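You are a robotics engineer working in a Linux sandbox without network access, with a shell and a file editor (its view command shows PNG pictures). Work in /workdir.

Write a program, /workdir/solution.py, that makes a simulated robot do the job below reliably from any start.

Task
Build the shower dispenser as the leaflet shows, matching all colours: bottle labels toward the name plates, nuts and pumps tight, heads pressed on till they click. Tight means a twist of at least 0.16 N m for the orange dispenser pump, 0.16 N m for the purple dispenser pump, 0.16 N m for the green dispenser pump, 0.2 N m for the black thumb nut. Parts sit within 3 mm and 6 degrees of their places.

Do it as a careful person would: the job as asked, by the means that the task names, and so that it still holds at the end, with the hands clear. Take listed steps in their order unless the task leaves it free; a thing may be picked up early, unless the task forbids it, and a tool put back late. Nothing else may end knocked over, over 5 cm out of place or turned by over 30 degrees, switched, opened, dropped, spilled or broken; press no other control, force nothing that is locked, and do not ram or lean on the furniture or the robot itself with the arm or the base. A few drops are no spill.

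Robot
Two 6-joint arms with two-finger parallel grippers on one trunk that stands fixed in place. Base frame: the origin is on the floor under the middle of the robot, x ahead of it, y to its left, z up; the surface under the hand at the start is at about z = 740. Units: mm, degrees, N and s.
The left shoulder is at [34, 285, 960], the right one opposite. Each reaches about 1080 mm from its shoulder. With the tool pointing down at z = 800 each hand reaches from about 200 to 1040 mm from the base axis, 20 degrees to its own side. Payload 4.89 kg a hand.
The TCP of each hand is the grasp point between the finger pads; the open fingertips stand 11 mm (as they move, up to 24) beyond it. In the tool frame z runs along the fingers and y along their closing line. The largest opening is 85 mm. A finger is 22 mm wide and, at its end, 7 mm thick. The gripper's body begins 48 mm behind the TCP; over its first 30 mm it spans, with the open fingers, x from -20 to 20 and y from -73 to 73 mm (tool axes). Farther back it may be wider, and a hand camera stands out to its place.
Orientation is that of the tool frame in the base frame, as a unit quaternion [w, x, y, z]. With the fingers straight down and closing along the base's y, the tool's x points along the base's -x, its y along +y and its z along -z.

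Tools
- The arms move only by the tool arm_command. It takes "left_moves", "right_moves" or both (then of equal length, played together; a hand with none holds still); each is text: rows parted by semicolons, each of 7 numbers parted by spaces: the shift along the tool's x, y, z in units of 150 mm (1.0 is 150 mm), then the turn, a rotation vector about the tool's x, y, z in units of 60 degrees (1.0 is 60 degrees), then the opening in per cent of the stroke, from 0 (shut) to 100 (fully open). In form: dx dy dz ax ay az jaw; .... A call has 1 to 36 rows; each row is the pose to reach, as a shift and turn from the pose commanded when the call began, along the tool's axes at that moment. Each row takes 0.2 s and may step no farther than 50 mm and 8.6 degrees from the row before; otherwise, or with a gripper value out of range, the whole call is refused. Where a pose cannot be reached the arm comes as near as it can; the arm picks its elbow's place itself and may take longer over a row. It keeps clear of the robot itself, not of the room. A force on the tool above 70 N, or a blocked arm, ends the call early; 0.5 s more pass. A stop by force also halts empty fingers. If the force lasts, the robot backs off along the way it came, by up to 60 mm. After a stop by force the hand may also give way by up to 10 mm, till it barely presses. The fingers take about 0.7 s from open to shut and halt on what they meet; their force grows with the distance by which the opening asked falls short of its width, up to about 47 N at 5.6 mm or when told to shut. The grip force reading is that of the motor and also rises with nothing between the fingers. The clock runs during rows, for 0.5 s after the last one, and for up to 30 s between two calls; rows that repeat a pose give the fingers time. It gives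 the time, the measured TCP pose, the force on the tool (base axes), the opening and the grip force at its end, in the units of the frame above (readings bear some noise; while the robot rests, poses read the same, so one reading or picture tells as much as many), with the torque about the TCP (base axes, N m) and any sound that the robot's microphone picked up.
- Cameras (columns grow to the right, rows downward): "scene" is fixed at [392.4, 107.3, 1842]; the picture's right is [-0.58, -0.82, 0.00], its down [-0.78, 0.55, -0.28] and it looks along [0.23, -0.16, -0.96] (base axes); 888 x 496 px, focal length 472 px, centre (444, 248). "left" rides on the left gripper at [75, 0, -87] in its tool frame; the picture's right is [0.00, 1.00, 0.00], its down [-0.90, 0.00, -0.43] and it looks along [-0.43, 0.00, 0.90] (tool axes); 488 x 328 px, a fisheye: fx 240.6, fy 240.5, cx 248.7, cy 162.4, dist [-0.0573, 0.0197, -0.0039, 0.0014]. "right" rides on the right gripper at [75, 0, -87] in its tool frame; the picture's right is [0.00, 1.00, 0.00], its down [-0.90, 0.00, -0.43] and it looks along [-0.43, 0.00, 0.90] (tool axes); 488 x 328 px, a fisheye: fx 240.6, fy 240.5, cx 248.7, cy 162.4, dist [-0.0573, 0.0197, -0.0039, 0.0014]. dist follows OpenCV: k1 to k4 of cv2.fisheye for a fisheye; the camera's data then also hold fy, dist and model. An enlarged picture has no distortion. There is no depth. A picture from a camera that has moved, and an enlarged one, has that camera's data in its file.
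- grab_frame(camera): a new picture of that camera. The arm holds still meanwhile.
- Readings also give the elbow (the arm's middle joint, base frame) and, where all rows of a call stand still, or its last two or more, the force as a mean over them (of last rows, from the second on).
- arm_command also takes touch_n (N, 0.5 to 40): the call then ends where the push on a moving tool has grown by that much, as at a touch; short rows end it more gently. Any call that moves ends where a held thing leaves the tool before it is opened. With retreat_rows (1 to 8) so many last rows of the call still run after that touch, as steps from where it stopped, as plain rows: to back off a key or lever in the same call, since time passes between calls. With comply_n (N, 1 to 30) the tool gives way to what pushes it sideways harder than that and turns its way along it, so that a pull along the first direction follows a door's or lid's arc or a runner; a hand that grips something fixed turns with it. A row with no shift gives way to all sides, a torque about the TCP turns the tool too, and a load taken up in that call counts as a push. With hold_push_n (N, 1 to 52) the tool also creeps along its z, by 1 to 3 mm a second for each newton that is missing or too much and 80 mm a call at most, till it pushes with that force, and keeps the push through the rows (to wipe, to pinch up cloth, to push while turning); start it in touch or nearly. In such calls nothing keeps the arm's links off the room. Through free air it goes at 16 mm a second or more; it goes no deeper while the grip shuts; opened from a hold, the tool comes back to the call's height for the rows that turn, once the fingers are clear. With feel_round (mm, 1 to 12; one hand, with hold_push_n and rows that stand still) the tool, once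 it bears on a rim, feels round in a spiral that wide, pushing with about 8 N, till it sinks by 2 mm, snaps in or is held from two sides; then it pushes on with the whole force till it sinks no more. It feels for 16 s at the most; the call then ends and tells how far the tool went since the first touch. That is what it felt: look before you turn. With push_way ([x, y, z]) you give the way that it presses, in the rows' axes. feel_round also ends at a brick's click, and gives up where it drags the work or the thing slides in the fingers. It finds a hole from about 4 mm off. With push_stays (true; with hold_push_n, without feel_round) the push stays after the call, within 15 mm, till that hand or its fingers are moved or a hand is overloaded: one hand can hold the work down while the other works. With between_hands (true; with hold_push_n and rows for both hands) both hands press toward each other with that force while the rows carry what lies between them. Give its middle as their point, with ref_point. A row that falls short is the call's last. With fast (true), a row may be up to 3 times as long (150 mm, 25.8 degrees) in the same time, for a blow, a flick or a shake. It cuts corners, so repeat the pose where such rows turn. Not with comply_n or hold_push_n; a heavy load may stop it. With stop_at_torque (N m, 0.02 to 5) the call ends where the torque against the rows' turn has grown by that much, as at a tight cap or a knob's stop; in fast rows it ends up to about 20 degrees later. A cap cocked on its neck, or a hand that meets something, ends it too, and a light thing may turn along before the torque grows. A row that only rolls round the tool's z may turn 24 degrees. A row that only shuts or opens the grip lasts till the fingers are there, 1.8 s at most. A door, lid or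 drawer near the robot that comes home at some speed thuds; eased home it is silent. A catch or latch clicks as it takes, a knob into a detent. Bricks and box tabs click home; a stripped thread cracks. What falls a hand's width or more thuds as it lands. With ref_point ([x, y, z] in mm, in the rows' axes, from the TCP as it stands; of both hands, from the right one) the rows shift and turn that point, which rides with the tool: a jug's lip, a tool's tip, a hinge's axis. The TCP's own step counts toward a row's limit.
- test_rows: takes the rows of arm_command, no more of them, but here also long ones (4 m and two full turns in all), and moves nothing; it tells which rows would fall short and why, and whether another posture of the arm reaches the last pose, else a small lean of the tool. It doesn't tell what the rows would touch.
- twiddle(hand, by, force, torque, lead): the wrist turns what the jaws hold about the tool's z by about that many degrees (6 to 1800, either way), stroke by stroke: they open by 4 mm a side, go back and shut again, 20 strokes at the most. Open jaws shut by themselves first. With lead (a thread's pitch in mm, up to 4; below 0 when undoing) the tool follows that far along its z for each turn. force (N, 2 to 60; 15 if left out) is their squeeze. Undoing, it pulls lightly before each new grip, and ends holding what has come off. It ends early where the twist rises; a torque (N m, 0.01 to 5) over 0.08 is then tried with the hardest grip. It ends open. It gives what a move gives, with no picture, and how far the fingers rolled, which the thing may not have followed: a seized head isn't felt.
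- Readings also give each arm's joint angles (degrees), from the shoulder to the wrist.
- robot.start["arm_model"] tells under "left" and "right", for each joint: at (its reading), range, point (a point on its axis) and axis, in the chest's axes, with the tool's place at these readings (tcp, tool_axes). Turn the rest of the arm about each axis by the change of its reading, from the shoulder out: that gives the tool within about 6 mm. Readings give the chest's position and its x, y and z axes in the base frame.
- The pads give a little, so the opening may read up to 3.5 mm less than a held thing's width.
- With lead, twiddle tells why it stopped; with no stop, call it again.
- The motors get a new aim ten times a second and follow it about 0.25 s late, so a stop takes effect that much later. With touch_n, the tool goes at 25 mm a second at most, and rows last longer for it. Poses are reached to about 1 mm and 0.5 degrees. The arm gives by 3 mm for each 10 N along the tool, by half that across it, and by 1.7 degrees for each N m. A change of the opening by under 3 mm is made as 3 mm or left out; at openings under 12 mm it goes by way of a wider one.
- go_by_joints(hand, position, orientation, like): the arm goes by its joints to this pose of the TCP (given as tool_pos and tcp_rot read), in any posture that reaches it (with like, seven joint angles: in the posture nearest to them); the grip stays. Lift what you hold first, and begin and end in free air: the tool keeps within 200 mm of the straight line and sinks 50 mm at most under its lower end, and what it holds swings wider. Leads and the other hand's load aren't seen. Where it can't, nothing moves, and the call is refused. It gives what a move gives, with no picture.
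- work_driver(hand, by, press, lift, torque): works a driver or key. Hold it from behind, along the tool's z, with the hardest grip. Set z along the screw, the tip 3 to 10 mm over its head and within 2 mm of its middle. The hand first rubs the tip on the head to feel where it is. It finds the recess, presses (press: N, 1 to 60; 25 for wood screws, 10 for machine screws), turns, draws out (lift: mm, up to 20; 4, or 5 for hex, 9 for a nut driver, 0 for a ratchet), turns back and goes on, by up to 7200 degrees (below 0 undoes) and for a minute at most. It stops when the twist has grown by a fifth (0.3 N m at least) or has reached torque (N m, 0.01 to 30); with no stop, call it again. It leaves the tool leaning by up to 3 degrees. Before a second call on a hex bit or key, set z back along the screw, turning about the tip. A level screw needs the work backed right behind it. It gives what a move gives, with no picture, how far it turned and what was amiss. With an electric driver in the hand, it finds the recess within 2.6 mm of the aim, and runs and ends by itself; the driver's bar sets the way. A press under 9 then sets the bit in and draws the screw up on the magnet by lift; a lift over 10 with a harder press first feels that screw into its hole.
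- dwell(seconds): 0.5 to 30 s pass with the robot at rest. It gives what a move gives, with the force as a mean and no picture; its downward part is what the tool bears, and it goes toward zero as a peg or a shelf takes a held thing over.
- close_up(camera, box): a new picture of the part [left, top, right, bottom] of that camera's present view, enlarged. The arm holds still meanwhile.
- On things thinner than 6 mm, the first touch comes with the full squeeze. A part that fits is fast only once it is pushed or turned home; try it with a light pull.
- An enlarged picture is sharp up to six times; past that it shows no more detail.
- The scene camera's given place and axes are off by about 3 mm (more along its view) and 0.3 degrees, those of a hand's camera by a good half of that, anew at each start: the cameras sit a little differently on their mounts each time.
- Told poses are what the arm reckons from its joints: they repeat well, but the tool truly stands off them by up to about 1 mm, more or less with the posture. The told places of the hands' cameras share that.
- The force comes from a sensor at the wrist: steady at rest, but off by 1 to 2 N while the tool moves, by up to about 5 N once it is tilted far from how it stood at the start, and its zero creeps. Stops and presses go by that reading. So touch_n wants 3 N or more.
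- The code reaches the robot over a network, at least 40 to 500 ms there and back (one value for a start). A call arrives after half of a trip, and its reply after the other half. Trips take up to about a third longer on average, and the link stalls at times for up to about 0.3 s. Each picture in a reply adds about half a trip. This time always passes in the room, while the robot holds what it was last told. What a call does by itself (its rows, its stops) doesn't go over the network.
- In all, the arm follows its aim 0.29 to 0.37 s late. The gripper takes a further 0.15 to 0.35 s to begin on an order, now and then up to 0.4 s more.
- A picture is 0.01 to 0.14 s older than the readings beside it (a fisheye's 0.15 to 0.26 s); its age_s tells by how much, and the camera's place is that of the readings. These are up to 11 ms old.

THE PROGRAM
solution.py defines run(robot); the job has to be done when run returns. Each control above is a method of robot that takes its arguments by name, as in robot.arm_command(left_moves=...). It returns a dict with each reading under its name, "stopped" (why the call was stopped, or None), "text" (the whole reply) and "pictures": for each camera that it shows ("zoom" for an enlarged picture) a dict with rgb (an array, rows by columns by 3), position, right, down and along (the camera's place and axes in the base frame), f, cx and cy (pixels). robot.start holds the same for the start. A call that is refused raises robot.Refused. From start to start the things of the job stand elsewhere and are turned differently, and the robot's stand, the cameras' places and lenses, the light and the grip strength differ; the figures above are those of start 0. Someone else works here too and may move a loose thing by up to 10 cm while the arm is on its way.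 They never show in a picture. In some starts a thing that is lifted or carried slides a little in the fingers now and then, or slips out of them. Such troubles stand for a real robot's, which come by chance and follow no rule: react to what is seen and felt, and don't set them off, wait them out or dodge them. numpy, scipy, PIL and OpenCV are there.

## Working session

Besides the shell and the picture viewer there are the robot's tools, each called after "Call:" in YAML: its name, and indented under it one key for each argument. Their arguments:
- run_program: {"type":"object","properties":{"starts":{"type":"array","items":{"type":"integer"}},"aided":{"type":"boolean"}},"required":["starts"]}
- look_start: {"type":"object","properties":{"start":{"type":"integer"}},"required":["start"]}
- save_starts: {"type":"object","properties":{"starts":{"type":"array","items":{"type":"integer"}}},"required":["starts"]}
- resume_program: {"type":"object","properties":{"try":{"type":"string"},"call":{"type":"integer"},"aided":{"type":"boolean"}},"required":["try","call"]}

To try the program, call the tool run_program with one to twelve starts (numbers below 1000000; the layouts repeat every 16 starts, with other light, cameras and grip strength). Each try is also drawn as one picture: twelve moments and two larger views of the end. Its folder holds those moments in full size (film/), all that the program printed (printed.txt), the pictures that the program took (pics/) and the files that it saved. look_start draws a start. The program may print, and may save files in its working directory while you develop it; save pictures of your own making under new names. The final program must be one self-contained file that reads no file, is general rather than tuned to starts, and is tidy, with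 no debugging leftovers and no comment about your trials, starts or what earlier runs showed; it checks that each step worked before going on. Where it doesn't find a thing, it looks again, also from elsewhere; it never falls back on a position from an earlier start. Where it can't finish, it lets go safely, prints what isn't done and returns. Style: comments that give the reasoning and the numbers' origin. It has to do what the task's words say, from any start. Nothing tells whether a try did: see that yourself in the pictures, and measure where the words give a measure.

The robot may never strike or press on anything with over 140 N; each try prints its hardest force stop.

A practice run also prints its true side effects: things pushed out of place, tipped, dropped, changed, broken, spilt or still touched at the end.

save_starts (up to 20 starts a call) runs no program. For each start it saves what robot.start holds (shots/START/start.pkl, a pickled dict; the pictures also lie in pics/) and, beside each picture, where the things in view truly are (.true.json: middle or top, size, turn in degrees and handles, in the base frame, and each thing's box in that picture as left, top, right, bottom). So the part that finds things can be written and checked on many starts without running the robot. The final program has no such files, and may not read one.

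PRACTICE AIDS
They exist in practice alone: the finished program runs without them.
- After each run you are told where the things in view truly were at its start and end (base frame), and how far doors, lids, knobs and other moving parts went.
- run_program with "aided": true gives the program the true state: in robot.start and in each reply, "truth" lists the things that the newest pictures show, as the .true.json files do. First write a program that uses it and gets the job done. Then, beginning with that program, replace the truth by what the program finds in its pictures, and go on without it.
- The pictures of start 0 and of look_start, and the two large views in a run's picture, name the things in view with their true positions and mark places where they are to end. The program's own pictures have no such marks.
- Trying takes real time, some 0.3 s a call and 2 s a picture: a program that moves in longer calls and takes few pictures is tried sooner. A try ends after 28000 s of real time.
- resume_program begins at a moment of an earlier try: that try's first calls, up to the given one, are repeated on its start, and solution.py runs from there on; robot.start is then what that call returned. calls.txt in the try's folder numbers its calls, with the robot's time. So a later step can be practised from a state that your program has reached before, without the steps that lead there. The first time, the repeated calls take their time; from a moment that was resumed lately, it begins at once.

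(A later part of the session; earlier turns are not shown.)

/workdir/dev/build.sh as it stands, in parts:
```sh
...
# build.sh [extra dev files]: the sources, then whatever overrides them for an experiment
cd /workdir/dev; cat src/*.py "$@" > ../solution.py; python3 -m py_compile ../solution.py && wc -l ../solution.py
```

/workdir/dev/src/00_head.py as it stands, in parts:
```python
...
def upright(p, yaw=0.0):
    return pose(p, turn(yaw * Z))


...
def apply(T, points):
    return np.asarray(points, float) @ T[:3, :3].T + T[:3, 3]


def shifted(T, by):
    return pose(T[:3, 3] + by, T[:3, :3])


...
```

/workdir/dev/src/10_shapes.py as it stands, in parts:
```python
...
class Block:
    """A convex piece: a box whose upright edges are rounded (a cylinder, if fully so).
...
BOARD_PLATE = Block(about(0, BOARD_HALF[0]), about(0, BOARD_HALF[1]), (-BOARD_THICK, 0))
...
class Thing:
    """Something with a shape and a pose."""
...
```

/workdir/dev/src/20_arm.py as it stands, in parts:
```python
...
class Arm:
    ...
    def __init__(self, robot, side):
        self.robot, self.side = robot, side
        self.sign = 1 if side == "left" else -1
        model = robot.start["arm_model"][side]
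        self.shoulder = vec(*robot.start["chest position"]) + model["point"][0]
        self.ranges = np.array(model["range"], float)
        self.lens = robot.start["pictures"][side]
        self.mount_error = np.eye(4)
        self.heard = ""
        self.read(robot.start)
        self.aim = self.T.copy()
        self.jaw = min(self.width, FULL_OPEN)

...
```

Call:
run_program:
  starts: [0,8,9,13]
  aided: true

```text
start 0: the program ran to its end; ended at 63 s after 59 calls; force stops 0; side effects: none; picture: runs/008_start0/film.png
truly, at the start (base frame, mm): orange dispenser bottle middle [531.0, 77.0, 809.0], turned 67.0 degrees; purple dispenser bottle middle [601.0, 291.0, 809.0], turned 132.0 degrees; green dispenser bottle middle [471.0, 197.0, 809.0], turned -111.0 degrees; dispenser spacer tube middle [635.0, 220.0, 796.0], turned -90.0 degrees; dispenser spacer tube middle [635.0, 140.0, 796.0], turned -90.0 degrees; dispenser lock bar middle [540.0, -90.0, 765.0], turned -90.0 degrees; orange dispenser pump middle [745.0, -370.0, 809.0], turned -90.0 degrees; orange pump head middle [744.0, -524.0, 749.0], turned -120.0 degrees; purple dispenser pump middle [745.0, -436.0, 809.0], turned -90.0 degrees; green dispenser pump middle [745.0, -304.0, 809.0], turned -90.0 degrees; green pump head middle [610.0, -344.0, 758.0], turned -95.0 degrees; black thumb nut middle [463.0, 23.0, 752.0], turned 31.0 degrees; black thumb nut middle [544.0, -446.0, 756.0], turned 134.0 degrees; dispenser parts board middle [635.0, -90.0, 782.0], turned -90.0 degrees; dispenser bracket middle [680.0, -90.0, 809.0], turned -90.0 degrees
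truly, at the end (base frame, mm): orange dispenser bottle middle [531.0, 77.0, 809.0], turned 67.0 degrees; purple dispenser bottle middle [601.0, 291.0, 809.0], turned 132.0 degrees; green dispenser bottle middle [471.0, 197.0, 809.0], turned -111.0 degrees; dispenser spacer tube middle [635.0, 220.0, 796.0], turned -90.0 degrees; dispenser spacer tube middle [635.0, 140.0, 796.0], turned -90.0 degrees; dispenser lock bar middle [540.0, -90.0, 765.0], turned -90.0 degrees; orange dispenser pump middle [745.0, -370.0, 809.0], turned -90.0 degrees; orange pump head middle [744.0, -524.0, 749.0], turned -120.0 degrees; purple dispenser pump middle [745.0, -436.0, 809.0], turned -90.0 degrees; purple pump head middle [786.0, -338.0, 758.0], turned -176.0 degrees; green dispenser pump middle [745.0, -304.0, 809.0], turned -90.0 degrees; green pump head middle [610.0, -344.0, 758.0], turned -95.0 degrees; black thumb nut middle [463.0, 23.0, 752.0], turned 31.0 degrees; black thumb nut middle [544.0, -446.0, 756.0], turned 134.0 degrees
1798837283.7813895 63.14822196960449

start 8: the program ran to its end; ended at 73 s after 63 calls; force stops 0; side effects: none; picture: runs/008_start8/film.png
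truly, at the start (base frame, mm): orange dispenser bottle middle [695.0, 305.0, 809.0], turned -90.0 degrees; purple dispenser bottle middle [643.0, 428.0, 809.0], turned -150.0 degrees; green dispenser bottle middle [445.0, 322.0, 809.0], turned 158.0 degrees; dispenser spacer tube middle [585.0, 420.0, 796.0], turned -90.0 degrees; dispenser spacer tube middle [585.0, 340.0, 796.0], turned -90.0 degrees; dispenser lock bar middle [490.0, 110.0, 765.0], turned -90.0 degrees; orange dispenser pump middle [695.0, -170.0, 809.0], turned -90.0 degrees; orange pump head middle [632.0, -185.0, 758.0], turned -25.0 degrees; purple dispenser pump middle [695.0, -236.0, 809.0], turned -90.0 degrees; purple pump head middle [747.0, -134.0, 758.0], turned 90.0 degrees; green dispenser pump middle [695.0, -104.0, 809.0], turned -90.0 degrees; green pump head middle [470.0, -267.0, 758.0], turned -8.0 degrees; black thumb nut middle [631.0, 349.0, 756.0], turned -46.0 degrees; black thumb nut middle [548.0, -296.0, 752.0], turned 175.0 degrees; dispenser bracket middle [630.0, 110.0, 809.0], turned -90.0 degrees; dispenser parts board middle [585.0, 110.0, 782.0], turned -90.0 degrees
truly, at the end (base frame, mm): orange dispenser bottle middle [695.0, 305.0, 809.0], turned -90.0 degrees; purple dispenser bottle middle [643.0, 428.0, 809.0], turned -150.0 degrees; green dispenser bottle middle [445.0, 322.0, 809.0], turned 158.0 degrees; dispenser spacer tube middle [585.0, 420.0, 796.0], turned -90.0 degrees; dispenser spacer tube middle [585.0, 340.0, 796.0], turned -90.0 degrees; dispenser lock bar middle [490.0, 110.0, 765.0], turned -90.0 degrees; orange dispenser pump middle [695.0, -170.0, 809.0], turned -90.0 degrees; orange pump head middle [632.0, -185.0, 758.0],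 turned -25.0 degrees; purple dispenser pump middle [695.0, -236.0, 809.0], turned -90.0 degrees; purple pump head middle [747.0, -134.0, 758.0], turned 90.0 degrees; green dispenser pump middle [695.0, -104.0, 809.0], turned -90.0 degrees; green pump head middle [470.0, -267.0, 758.0], turned -8.0 degrees; black thumb nut middle [631.0, 349.0, 756.0], turned -46.0 degrees; black thumb nut middle [548.0, -296.0, 752.0], turned 175.0 degrees
1798837283.70021 70.94171333312988

start 9: the program ran to its end; ended at 80 s after 63 calls; force stops 0; side effects: none; picture: runs/008_start9/film.png
truly, at the start (base frame, mm): orange dispenser bottle middle [532.0, 141.0, 809.0], turned 9.0 degrees; purple dispenser bottle middle [817.0, 312.0, 762.0], turned 42.0 degrees; green dispenser bottle middle [502.0, 241.0, 809.0], turned 99.0 degrees; dispenser spacer tube middle [585.0, 270.0, 796.0], turned -90.0 degrees; dispenser spacer tube middle [585.0, 190.0, 796.0], turned -90.0 degrees; dispenser lock bar middle [490.0, -40.0, 765.0], turned -90.0 degrees; orange dispenser pump middle [695.0, -320.0, 809.0], turned -90.0 degrees; orange pump head middle [588.0, -422.0, 758.0], turned -111.0 degrees; purple dispenser pump middle [695.0, -386.0, 809.0], turned -90.0 degrees; purple pump head middle [404.0, -137.0, 749.0], turned -111.0 degrees; green dispenser pump middle [695.0, -254.0, 809.0], turned -90.0 degrees; green pump head middle [489.0, -296.0, 758.0], turned 37.0 degrees; black thumb nut middle [434.0, 164.0, 756.0], turned 9.0 degrees; black thumb nut middle [482.0, -349.0, 756.0], turned -117.0 degrees; dispenser parts board middle [585.0, -40.0, 782.0], turned -90.0 degrees; dispenser bracket middle [630.0, -40.0, 809.0], turned -90.0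 degrees
truly, at the end (base frame, mm): orange dispenser bottle middle [532.0, 141.0, 809.0], turned 9.0 degrees; purple dispenser bottle middle [817.0, 312.0, 762.0], turned 42.0 degrees; green dispenser bottle middle [502.0, 241.0, 809.0], turned 99.0 degrees; dispenser spacer tube middle [585.0, 270.0, 796.0], turned -90.0 degrees; dispenser spacer tube middle [585.0, 190.0, 796.0], turned -90.0 degrees; dispenser lock bar middle [490.0, -40.0, 765.0], turned -90.0 degrees; orange dispenser pump middle [695.0, -320.0, 809.0], turned -90.0 degrees; orange pump head middle [588.0, -422.0, 758.0], turned -111.0 degrees; purple dispenser pump middle [695.0, -386.0, 809.0], turned -90.0 degrees; purple pump head middle [404.0, -137.0, 749.0], turned -111.0 degrees; green dispenser pump middle [695.0, -254.0, 809.0], turned -90.0 degrees; green pump head middle [489.0, -296.0, 758.0], turned 37.0 degrees; black thumb nut middle [434.0, 164.0, 756.0], turned 9.0 degrees; black thumb nut middle [482.0, -349.0, 756.0], turned -117.0 degrees
1798837284.2902663 78.60646605491638

start 13: the program ran to its end; ended at 94 s after 61 calls; force stops 0; side effects: none; picture: runs/008_start13/film.png
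truly, at the start (base frame, mm): orange dispenser bottle middle [880.0, 132.0, 809.0], turned 35.0 degrees; purple dispenser bottle middle [841.0, 323.0, 809.0], turned 11.0 degrees; green dispenser bottle middle [605.0, 237.0, 809.0], turned 76.0 degrees; dispenser spacer tube middle [735.0, 270.0, 796.0], turned -90.0 degrees; dispenser spacer tube middle [735.0, 190.0, 796.0], turned -90.0 degrees; dispenser lock bar middle [640.0, -40.0, 765.0], turned -90.0 degrees; orange dispenser pump middle [845.0, -320.0, 809.0], turned -90.0 degrees; orange pump head middle [845.0, -480.0, 749.0], turned -47.0 degrees; purple dispenser pump middle [845.0, -386.0, 809.0], turned -90.0 degrees; purple pump head middle [582.0, -156.0, 758.0], turned 134.0 degrees; green dispenser pump middle [845.0, -254.0, 809.0], turned -90.0 degrees; green pump head middle [779.0, -440.0, 749.0], turned 3.0 degrees; black thumb nut middle [666.0, 294.0, 756.0], turned -25.0 degrees; black thumb nut middle [636.0, -370.0, 756.0], turned -48.0 degrees; dispenser parts board middle [735.0, -40.0, 782.0], turned -90.0 degrees; dispenser bracket middle [780.0, -40.0, 809.0], turned -90.0 degrees
truly, at the end (base frame, mm): orange dispenser bottle middle [880.0, 132.0, 809.0], turned 35.0 degrees; purple dispenser bottle middle [841.0, 323.0, 809.0], turned 11.0 degrees; green dispenser bottle middle [605.0, 237.0, 809.0], turned 76.0 degrees; dispenser spacer tube middle [735.0, 270.0, 796.0], turned -90.0 degrees; dispenser spacer tube middle [735.0, 190.0, 796.0], turned -90.0 degrees; dispenser lock bar middle [640.0, -40.0, 765.0], turned -90.0 degrees; orange dispenser pump middle [845.0, -320.0, 809.0], turned -90.0 degrees; orange pump head middle [845.0, -480.0, 749.0], turned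 -47.0 degrees; purple dispenser pump middle [845.0, -386.0, 809.0], turned -90.0 degrees; purple pump head middle [582.0, -156.0, 758.0], turned 134.0 degrees; green dispenser pump middle [845.0, -254.0, 809.0], turned -90.0 degrees; green pump head middle [779.0, -440.0, 749.0], turned 3.0 degrees; black thumb nut middle [666.0, 294.0, 756.0], turned -25.0 degrees; black thumb nut middle [636.0, -370.0, 756.0], turned -48.0 degrees
the left arm cannot go that way
1798837284.199744 85.45120000839233
```

```bash
cd /workdir; cat > dev/data.py <<'E'
import pickle,glob,numpy as np,cv2
def load(s,run='00[789]'):
    f=sorted(glob.glob(f'/workdir/runs/{run}_start{s}/log.pkl'))[-1]
    return pickle.load(open(f,'rb'))
def grid(ims,cols,sc=1,path='/tmp/a.png',bright=True):
    out=[]
    for im in ims:
        if bright: im=(np.clip(im/max(80,np.percentile(im,99.5)),0,1)**.75*255).astype('u1')
        out.append(cv2.resize(im,None,fx=sc,fy=sc,interpolation=cv2.INTER_AREA))
    h=max(i.shape[0] for i in out);w=max(i.shape[1] for i in out)
    M=np.zeros((h*((len(out)+cols-1)//cols),w*cols,3),'u1')
    for k,i in enumerate(out): M[k//cols*h:k//cols*h+i.shape[0],k%cols*w:k%cols*w+i.shape[1]]=i
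    cv2.imwrite(path,M[...,::-1])
E
cd dev; python3 - <<'E'
from data import *
ims=[]
def get(s,tag,k): 
    L=[e for e in load(s)[0] if e[0]==tag]; return [L[i][5]['rgb'] for i in k]
ims+=get(13,'green pump head',(0,1))+get(9,'purple pump head',(0,1))+get(0,'black thumb nut',(0,1))+get(8,'black thumb nut',(2,3))+get(5,'black thumb nut',(0,1))+get(8,'purple pump head',(0,1))
ims+=get(9,'purple dispenser bottle',(0,1))+get(13,'survey',(0,2))+get(13,'calib',(0,1,2,3))
grid(ims,4,.8)
L=load(13)[0]
for e in L[1:12]:
    print(e[0],(e[2]-e[3])[:3,3].round(1),np.degrees(cv2.Rodrigues(e[2][:3,:3]@e[3][:3,:3].T)[0].ravel()).round(2),e[5]['f'])
E
```

```text
survey [ 0.  -0.3 -0.5] [ 0.11 -0.18 -0.01] 385.3
survey [-0.2 -0.8  0.1] [0.   0.06 0.  ] 387.8
calib [-0.2 -0.1  0.6] [-0.23  0.    0.  ] 489.1
calib [-0.1  0.  -0.2] [ 0.08  0.24 -0.16] 419.2
calib [-0.4  0.6  0. ] [-0.16 -0.   -0.16] 420.2
calib [-0.2  0.   0. ] [ 0.23  0.   -0.11] 371.6
orange dispenser bottle [-0.2  0.5  0. ] [ 0.23  0.   -0.11] 665.7
purple dispenser bottle [ 0.  -0.4  0.2] [ 0.11  0.   -0.11] 668.8
purple dispenser bottle [-0.5 -0.2  0.1] [ 0.    0.   -0.11] 578.0
green dispenser bottle [-0.2  0.   0.2] [ 0.   -0.11 -0.11] 668.8
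green dispenser bottle [ 0.3  0.  -0.2] [ 0.    0.   -0.11] 575.3
```

View /tmp/a.png

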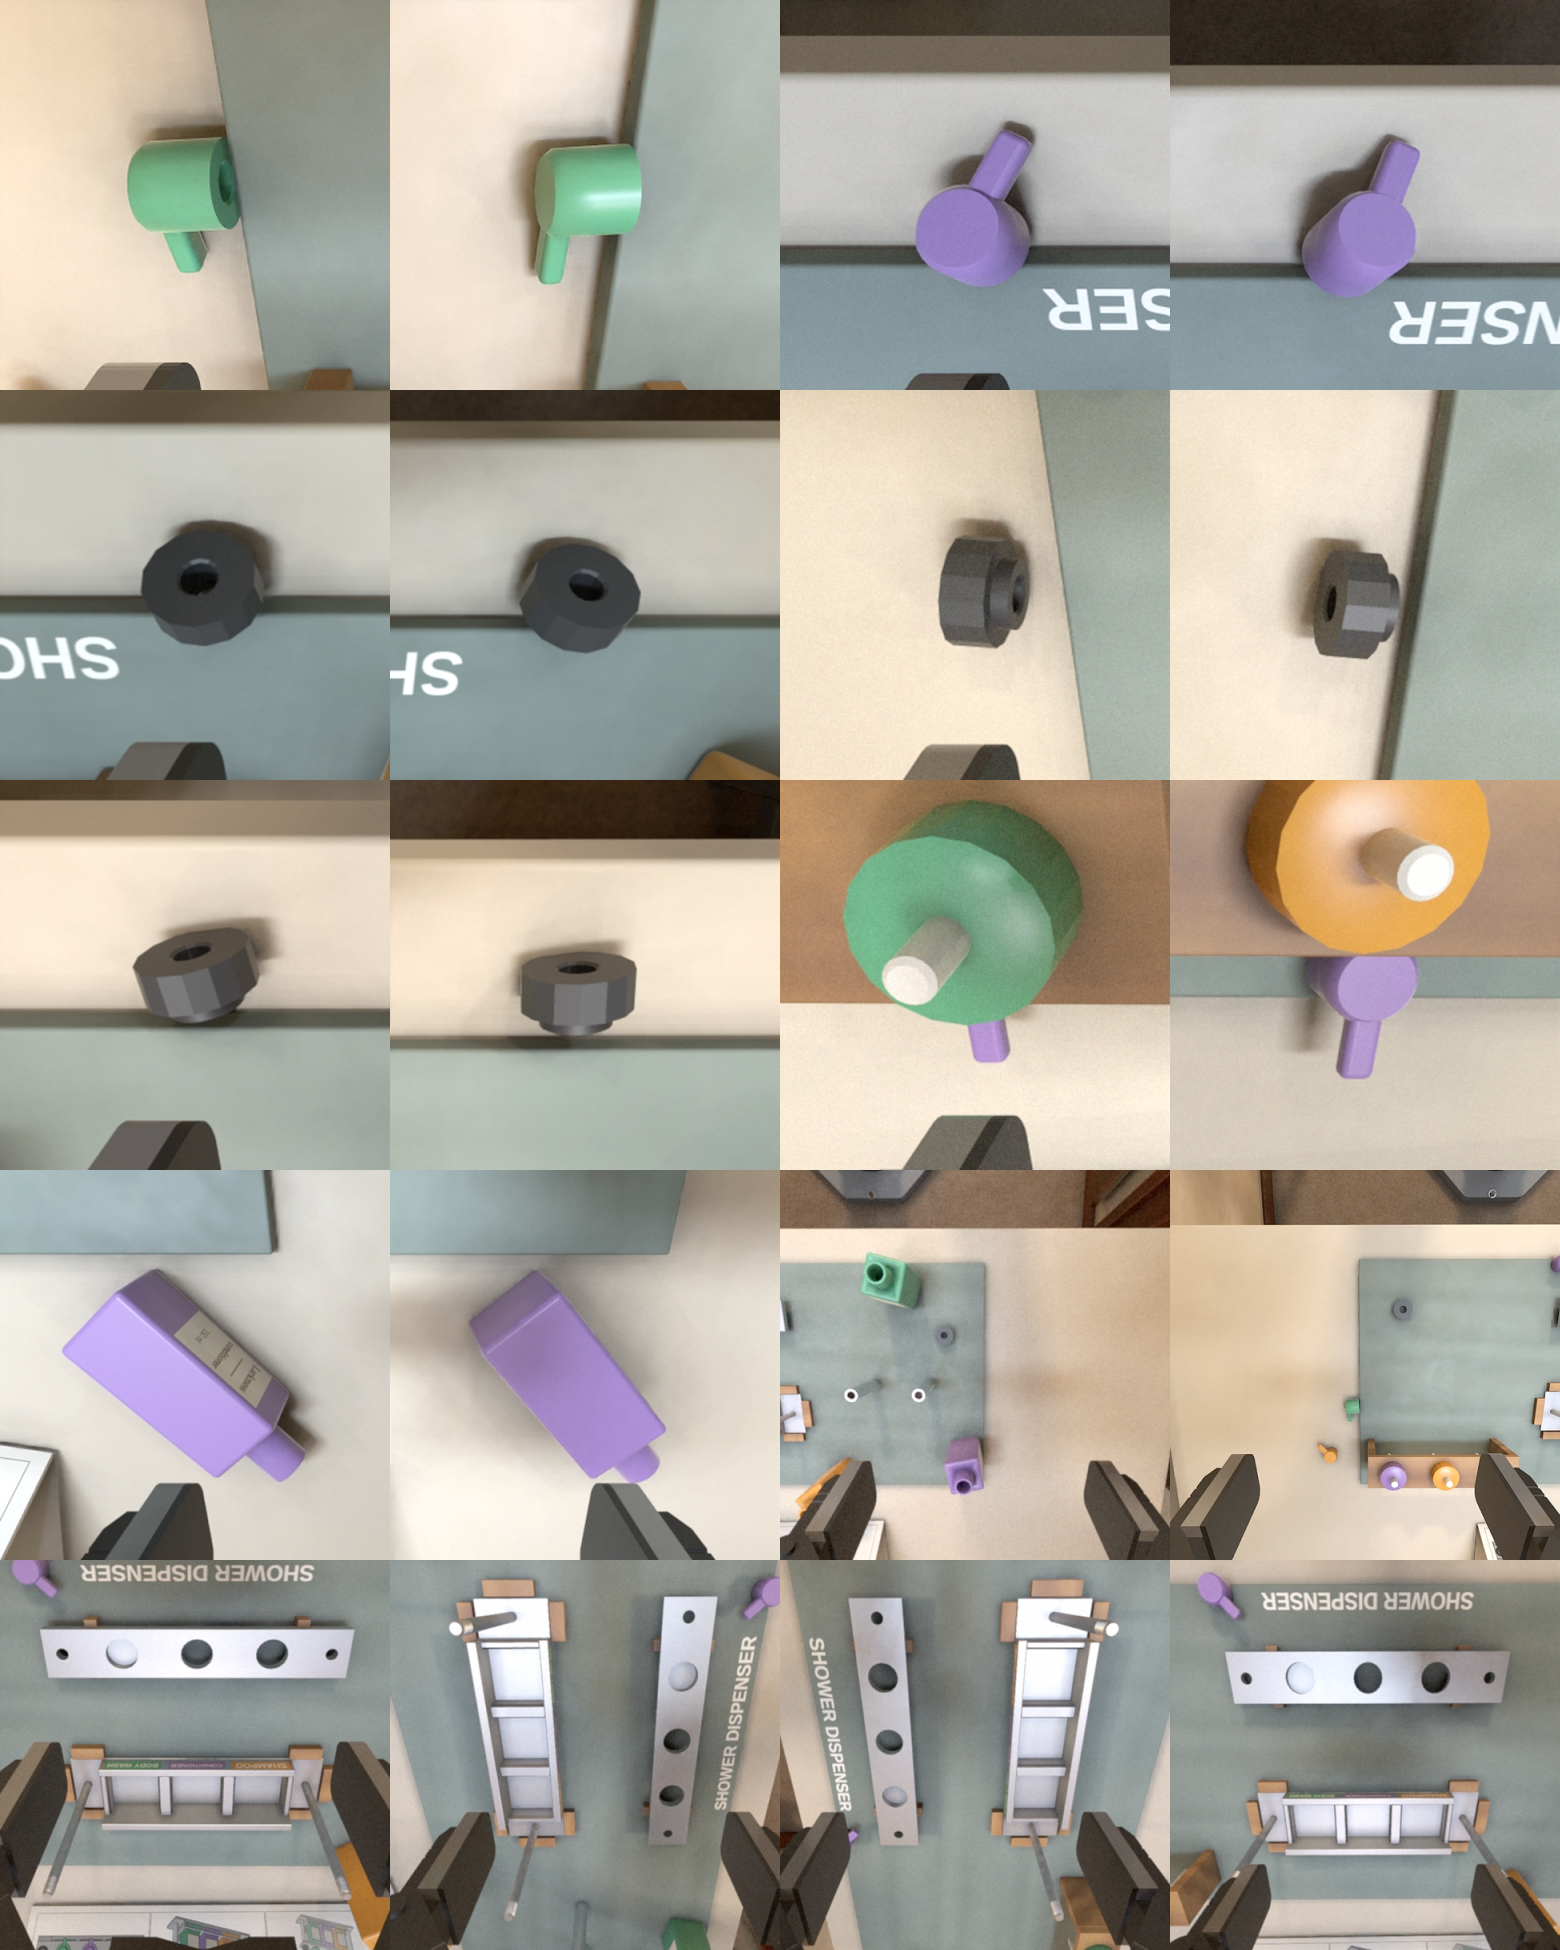

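```bash
cd /workdir/dev; cat >> data.py <<'E'
import sys; sys.path.insert(0,'/workdir')
def true_thing(t,S):
    """Thing from a truth entry (upright things only have a full pose)"""
    n=t['name']; c=np.array(t['centre']); yaw=t['yaw']-90; col=n.split()[0]
    for k,blocks,mid in (('bottle',S.BOTTLE,(0,0,60)),('spacer',S.SPACER,(0,0,47.5)),('bar',S.BAR,(0,0,4)),('nut',S.NUT,(0,0,7)),('head',S.HEAD,(7.25,0,9.5)),('dispenser pump',S.PUMP,(0,0,-16)),('bracket',S.BRACKET,(0,0,60.5))):
        if k in n:
            if k in('bar','bracket'): yaw+=180
            T=S.upright(c,yaw); T=S.shifted(T,-T[:3,:3]@mid)
            return S.Thing(blocks,T,k.split()[-1],col)
E
cat > /tmp/c.py <<'E'
import sys; sys.path.insert(0,'/workdir/dev')
from data import *; import solution as S, json
def proj(c,P):
    Q=(P-c['position'])@np.array([c['right'],c['down'],c['along']]).T
    if c.get('model')=='fisheye':
        r=np.hypot(Q[:,0],Q[:,1])+1e-9; t=np.arctan2(r,Q[:,2]); k=c['dist']
        td=t*(1+k[0]*t**2+k[1]*t**4+k[2]*t**6+k[3]*t**8)
        return np.c_[c['cx']+c['f']*td*Q[:,0]/r,c['cy']+c['fy']*td*Q[:,1]/r]
    return np.c_[c['cx']+c['f']*Q[:,0]/Q[:,2],c['cy']+c['f']*Q[:,1]/Q[:,2]]
def mask(c,P,er):
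    m=np.zeros(c['rgb'].shape[:2],'u1'); cv2.fillConvexPoly(m,cv2.convexHull(proj(c,P).astype('i4')),1); return cv2.erode(m,np.ones((er,er),'u1'))>0
def ch(im): 
    l=np.log(cv2.GaussianBlur(im.astype('f4'),(0,0),1)+8); return np.dstack([l[...,0]-l[...,1],l[...,2]-l[...,1],l.mean(2)])
W=np.full((900,900,3),255,'u1'); W2=W.copy()
cols=dict(orange=(255,128,0),purple=(140,0,220),green=(0,170,0),black=(0,0,0),board=(0,200,200),table=(200,200,0),wood=(160,40,40))
rng=np.random.default_rng(0)
def plot(k,v):
    if len(v)==0: return
    for u in v[rng.integers(len(v),size=60)]:
        cv2.circle(W,(int(400+u[0]*350),int(400-u[1]*350)),1,cols[k],-1)
        if k in('black','board','table','wood'): cv2.circle(W2,(int(300+u[0]*700),int(400-u[2]*250)),1,cols[k],-1)
for s in (0,5,8,9,13):
    log,truth=load(s); B=np.array([*[t for t in truth if 'board' in t['name']][0]['centre'][:2],749])
    ref={}
    for tag,side,T,aim,w,c,tr in log:
        if tag=='survey' and side not in ref or tag=='scene':
            f=ch(c['rgb']); m=mask(c,S.BOARD_PLATE.points+B,9); ref[side]=np.median(f[m],0); print(s,side,ref[side].round(2),end=' ')
    print()
    for tag,side,T,aim,w,c,tr in log[1:]:
        f=ch(c['rgb'])-ref[side]
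        for t in truth:
            th=true_thing(t,S)
            if th and not t['tilt'] and th.colour in cols and (tag in('survey',t['name'])):
                v=f[mask(c,S.apply(th.T,th.blocks[0].points),5)]
                plot(th.colour,v)
        if tag=='survey':
            plot('board',f[mask(c,S.Block((-150,-40),(-380,-150),(-1,0)).points+B,5)])
            plot('table',f[mask(c,S.Block((-200,100),(420,600),(-10,-9)).points+B,5)]);plot('table',f[mask(c,S.Block((-200,0),(-600,-450),(-10,-9)).points+B,5)])
            plot('wood',f[mask(c,S.Block((90,130),(-257,-237),(75,76)).points+B,3)])
for v in np.arange(-1,1.5,.25):
    for I,a,b in((W,350,350),): cv2.putText(I,'%.2f'%v,(int(400+v*a),890),0,.4,(0,0,0)); cv2.putText(I,'%.2f'%v,(0,int(400-v*b)),0,.4,(0,0,0))
    cv2.putText(W2,'%.2f'%v,(int(300+v*700),890),0,.4,(0,0,0)); cv2.putText(W2,'%.2f'%v,(0,int(400-v*250)),0,.4,(0,0,0))
cv2.imwrite('/tmp/a.png',np.hstack([W,W2])[...,::-1])
E
python3 /tmp/c.py
```

```text
0 None [-0.15 -0.    4.79] 0 left [-0.15  0.    4.76] 0 right [-0.15  0.    4.73] 
5 None [-0.09 -0.08  4.91] 5 left [-0.07 -0.06  4.88] 5 right [-0.1  -0.05  4.97] 
8 None [-0.06 -0.06  4.94] 8 left [-0.05 -0.07  4.86] 8 right [-0.08 -0.06  4.95] 
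9 None [-0.12  0.01  4.93] 9 left [-0.14  0.02  4.98] 9 right [-0.15  0.05  4.92] 
13 None [-0.05 -0.04  4.88] 13 left [-0.07 -0.03  4.73] 13 right [-0.07 -0.05  4.85] 
```

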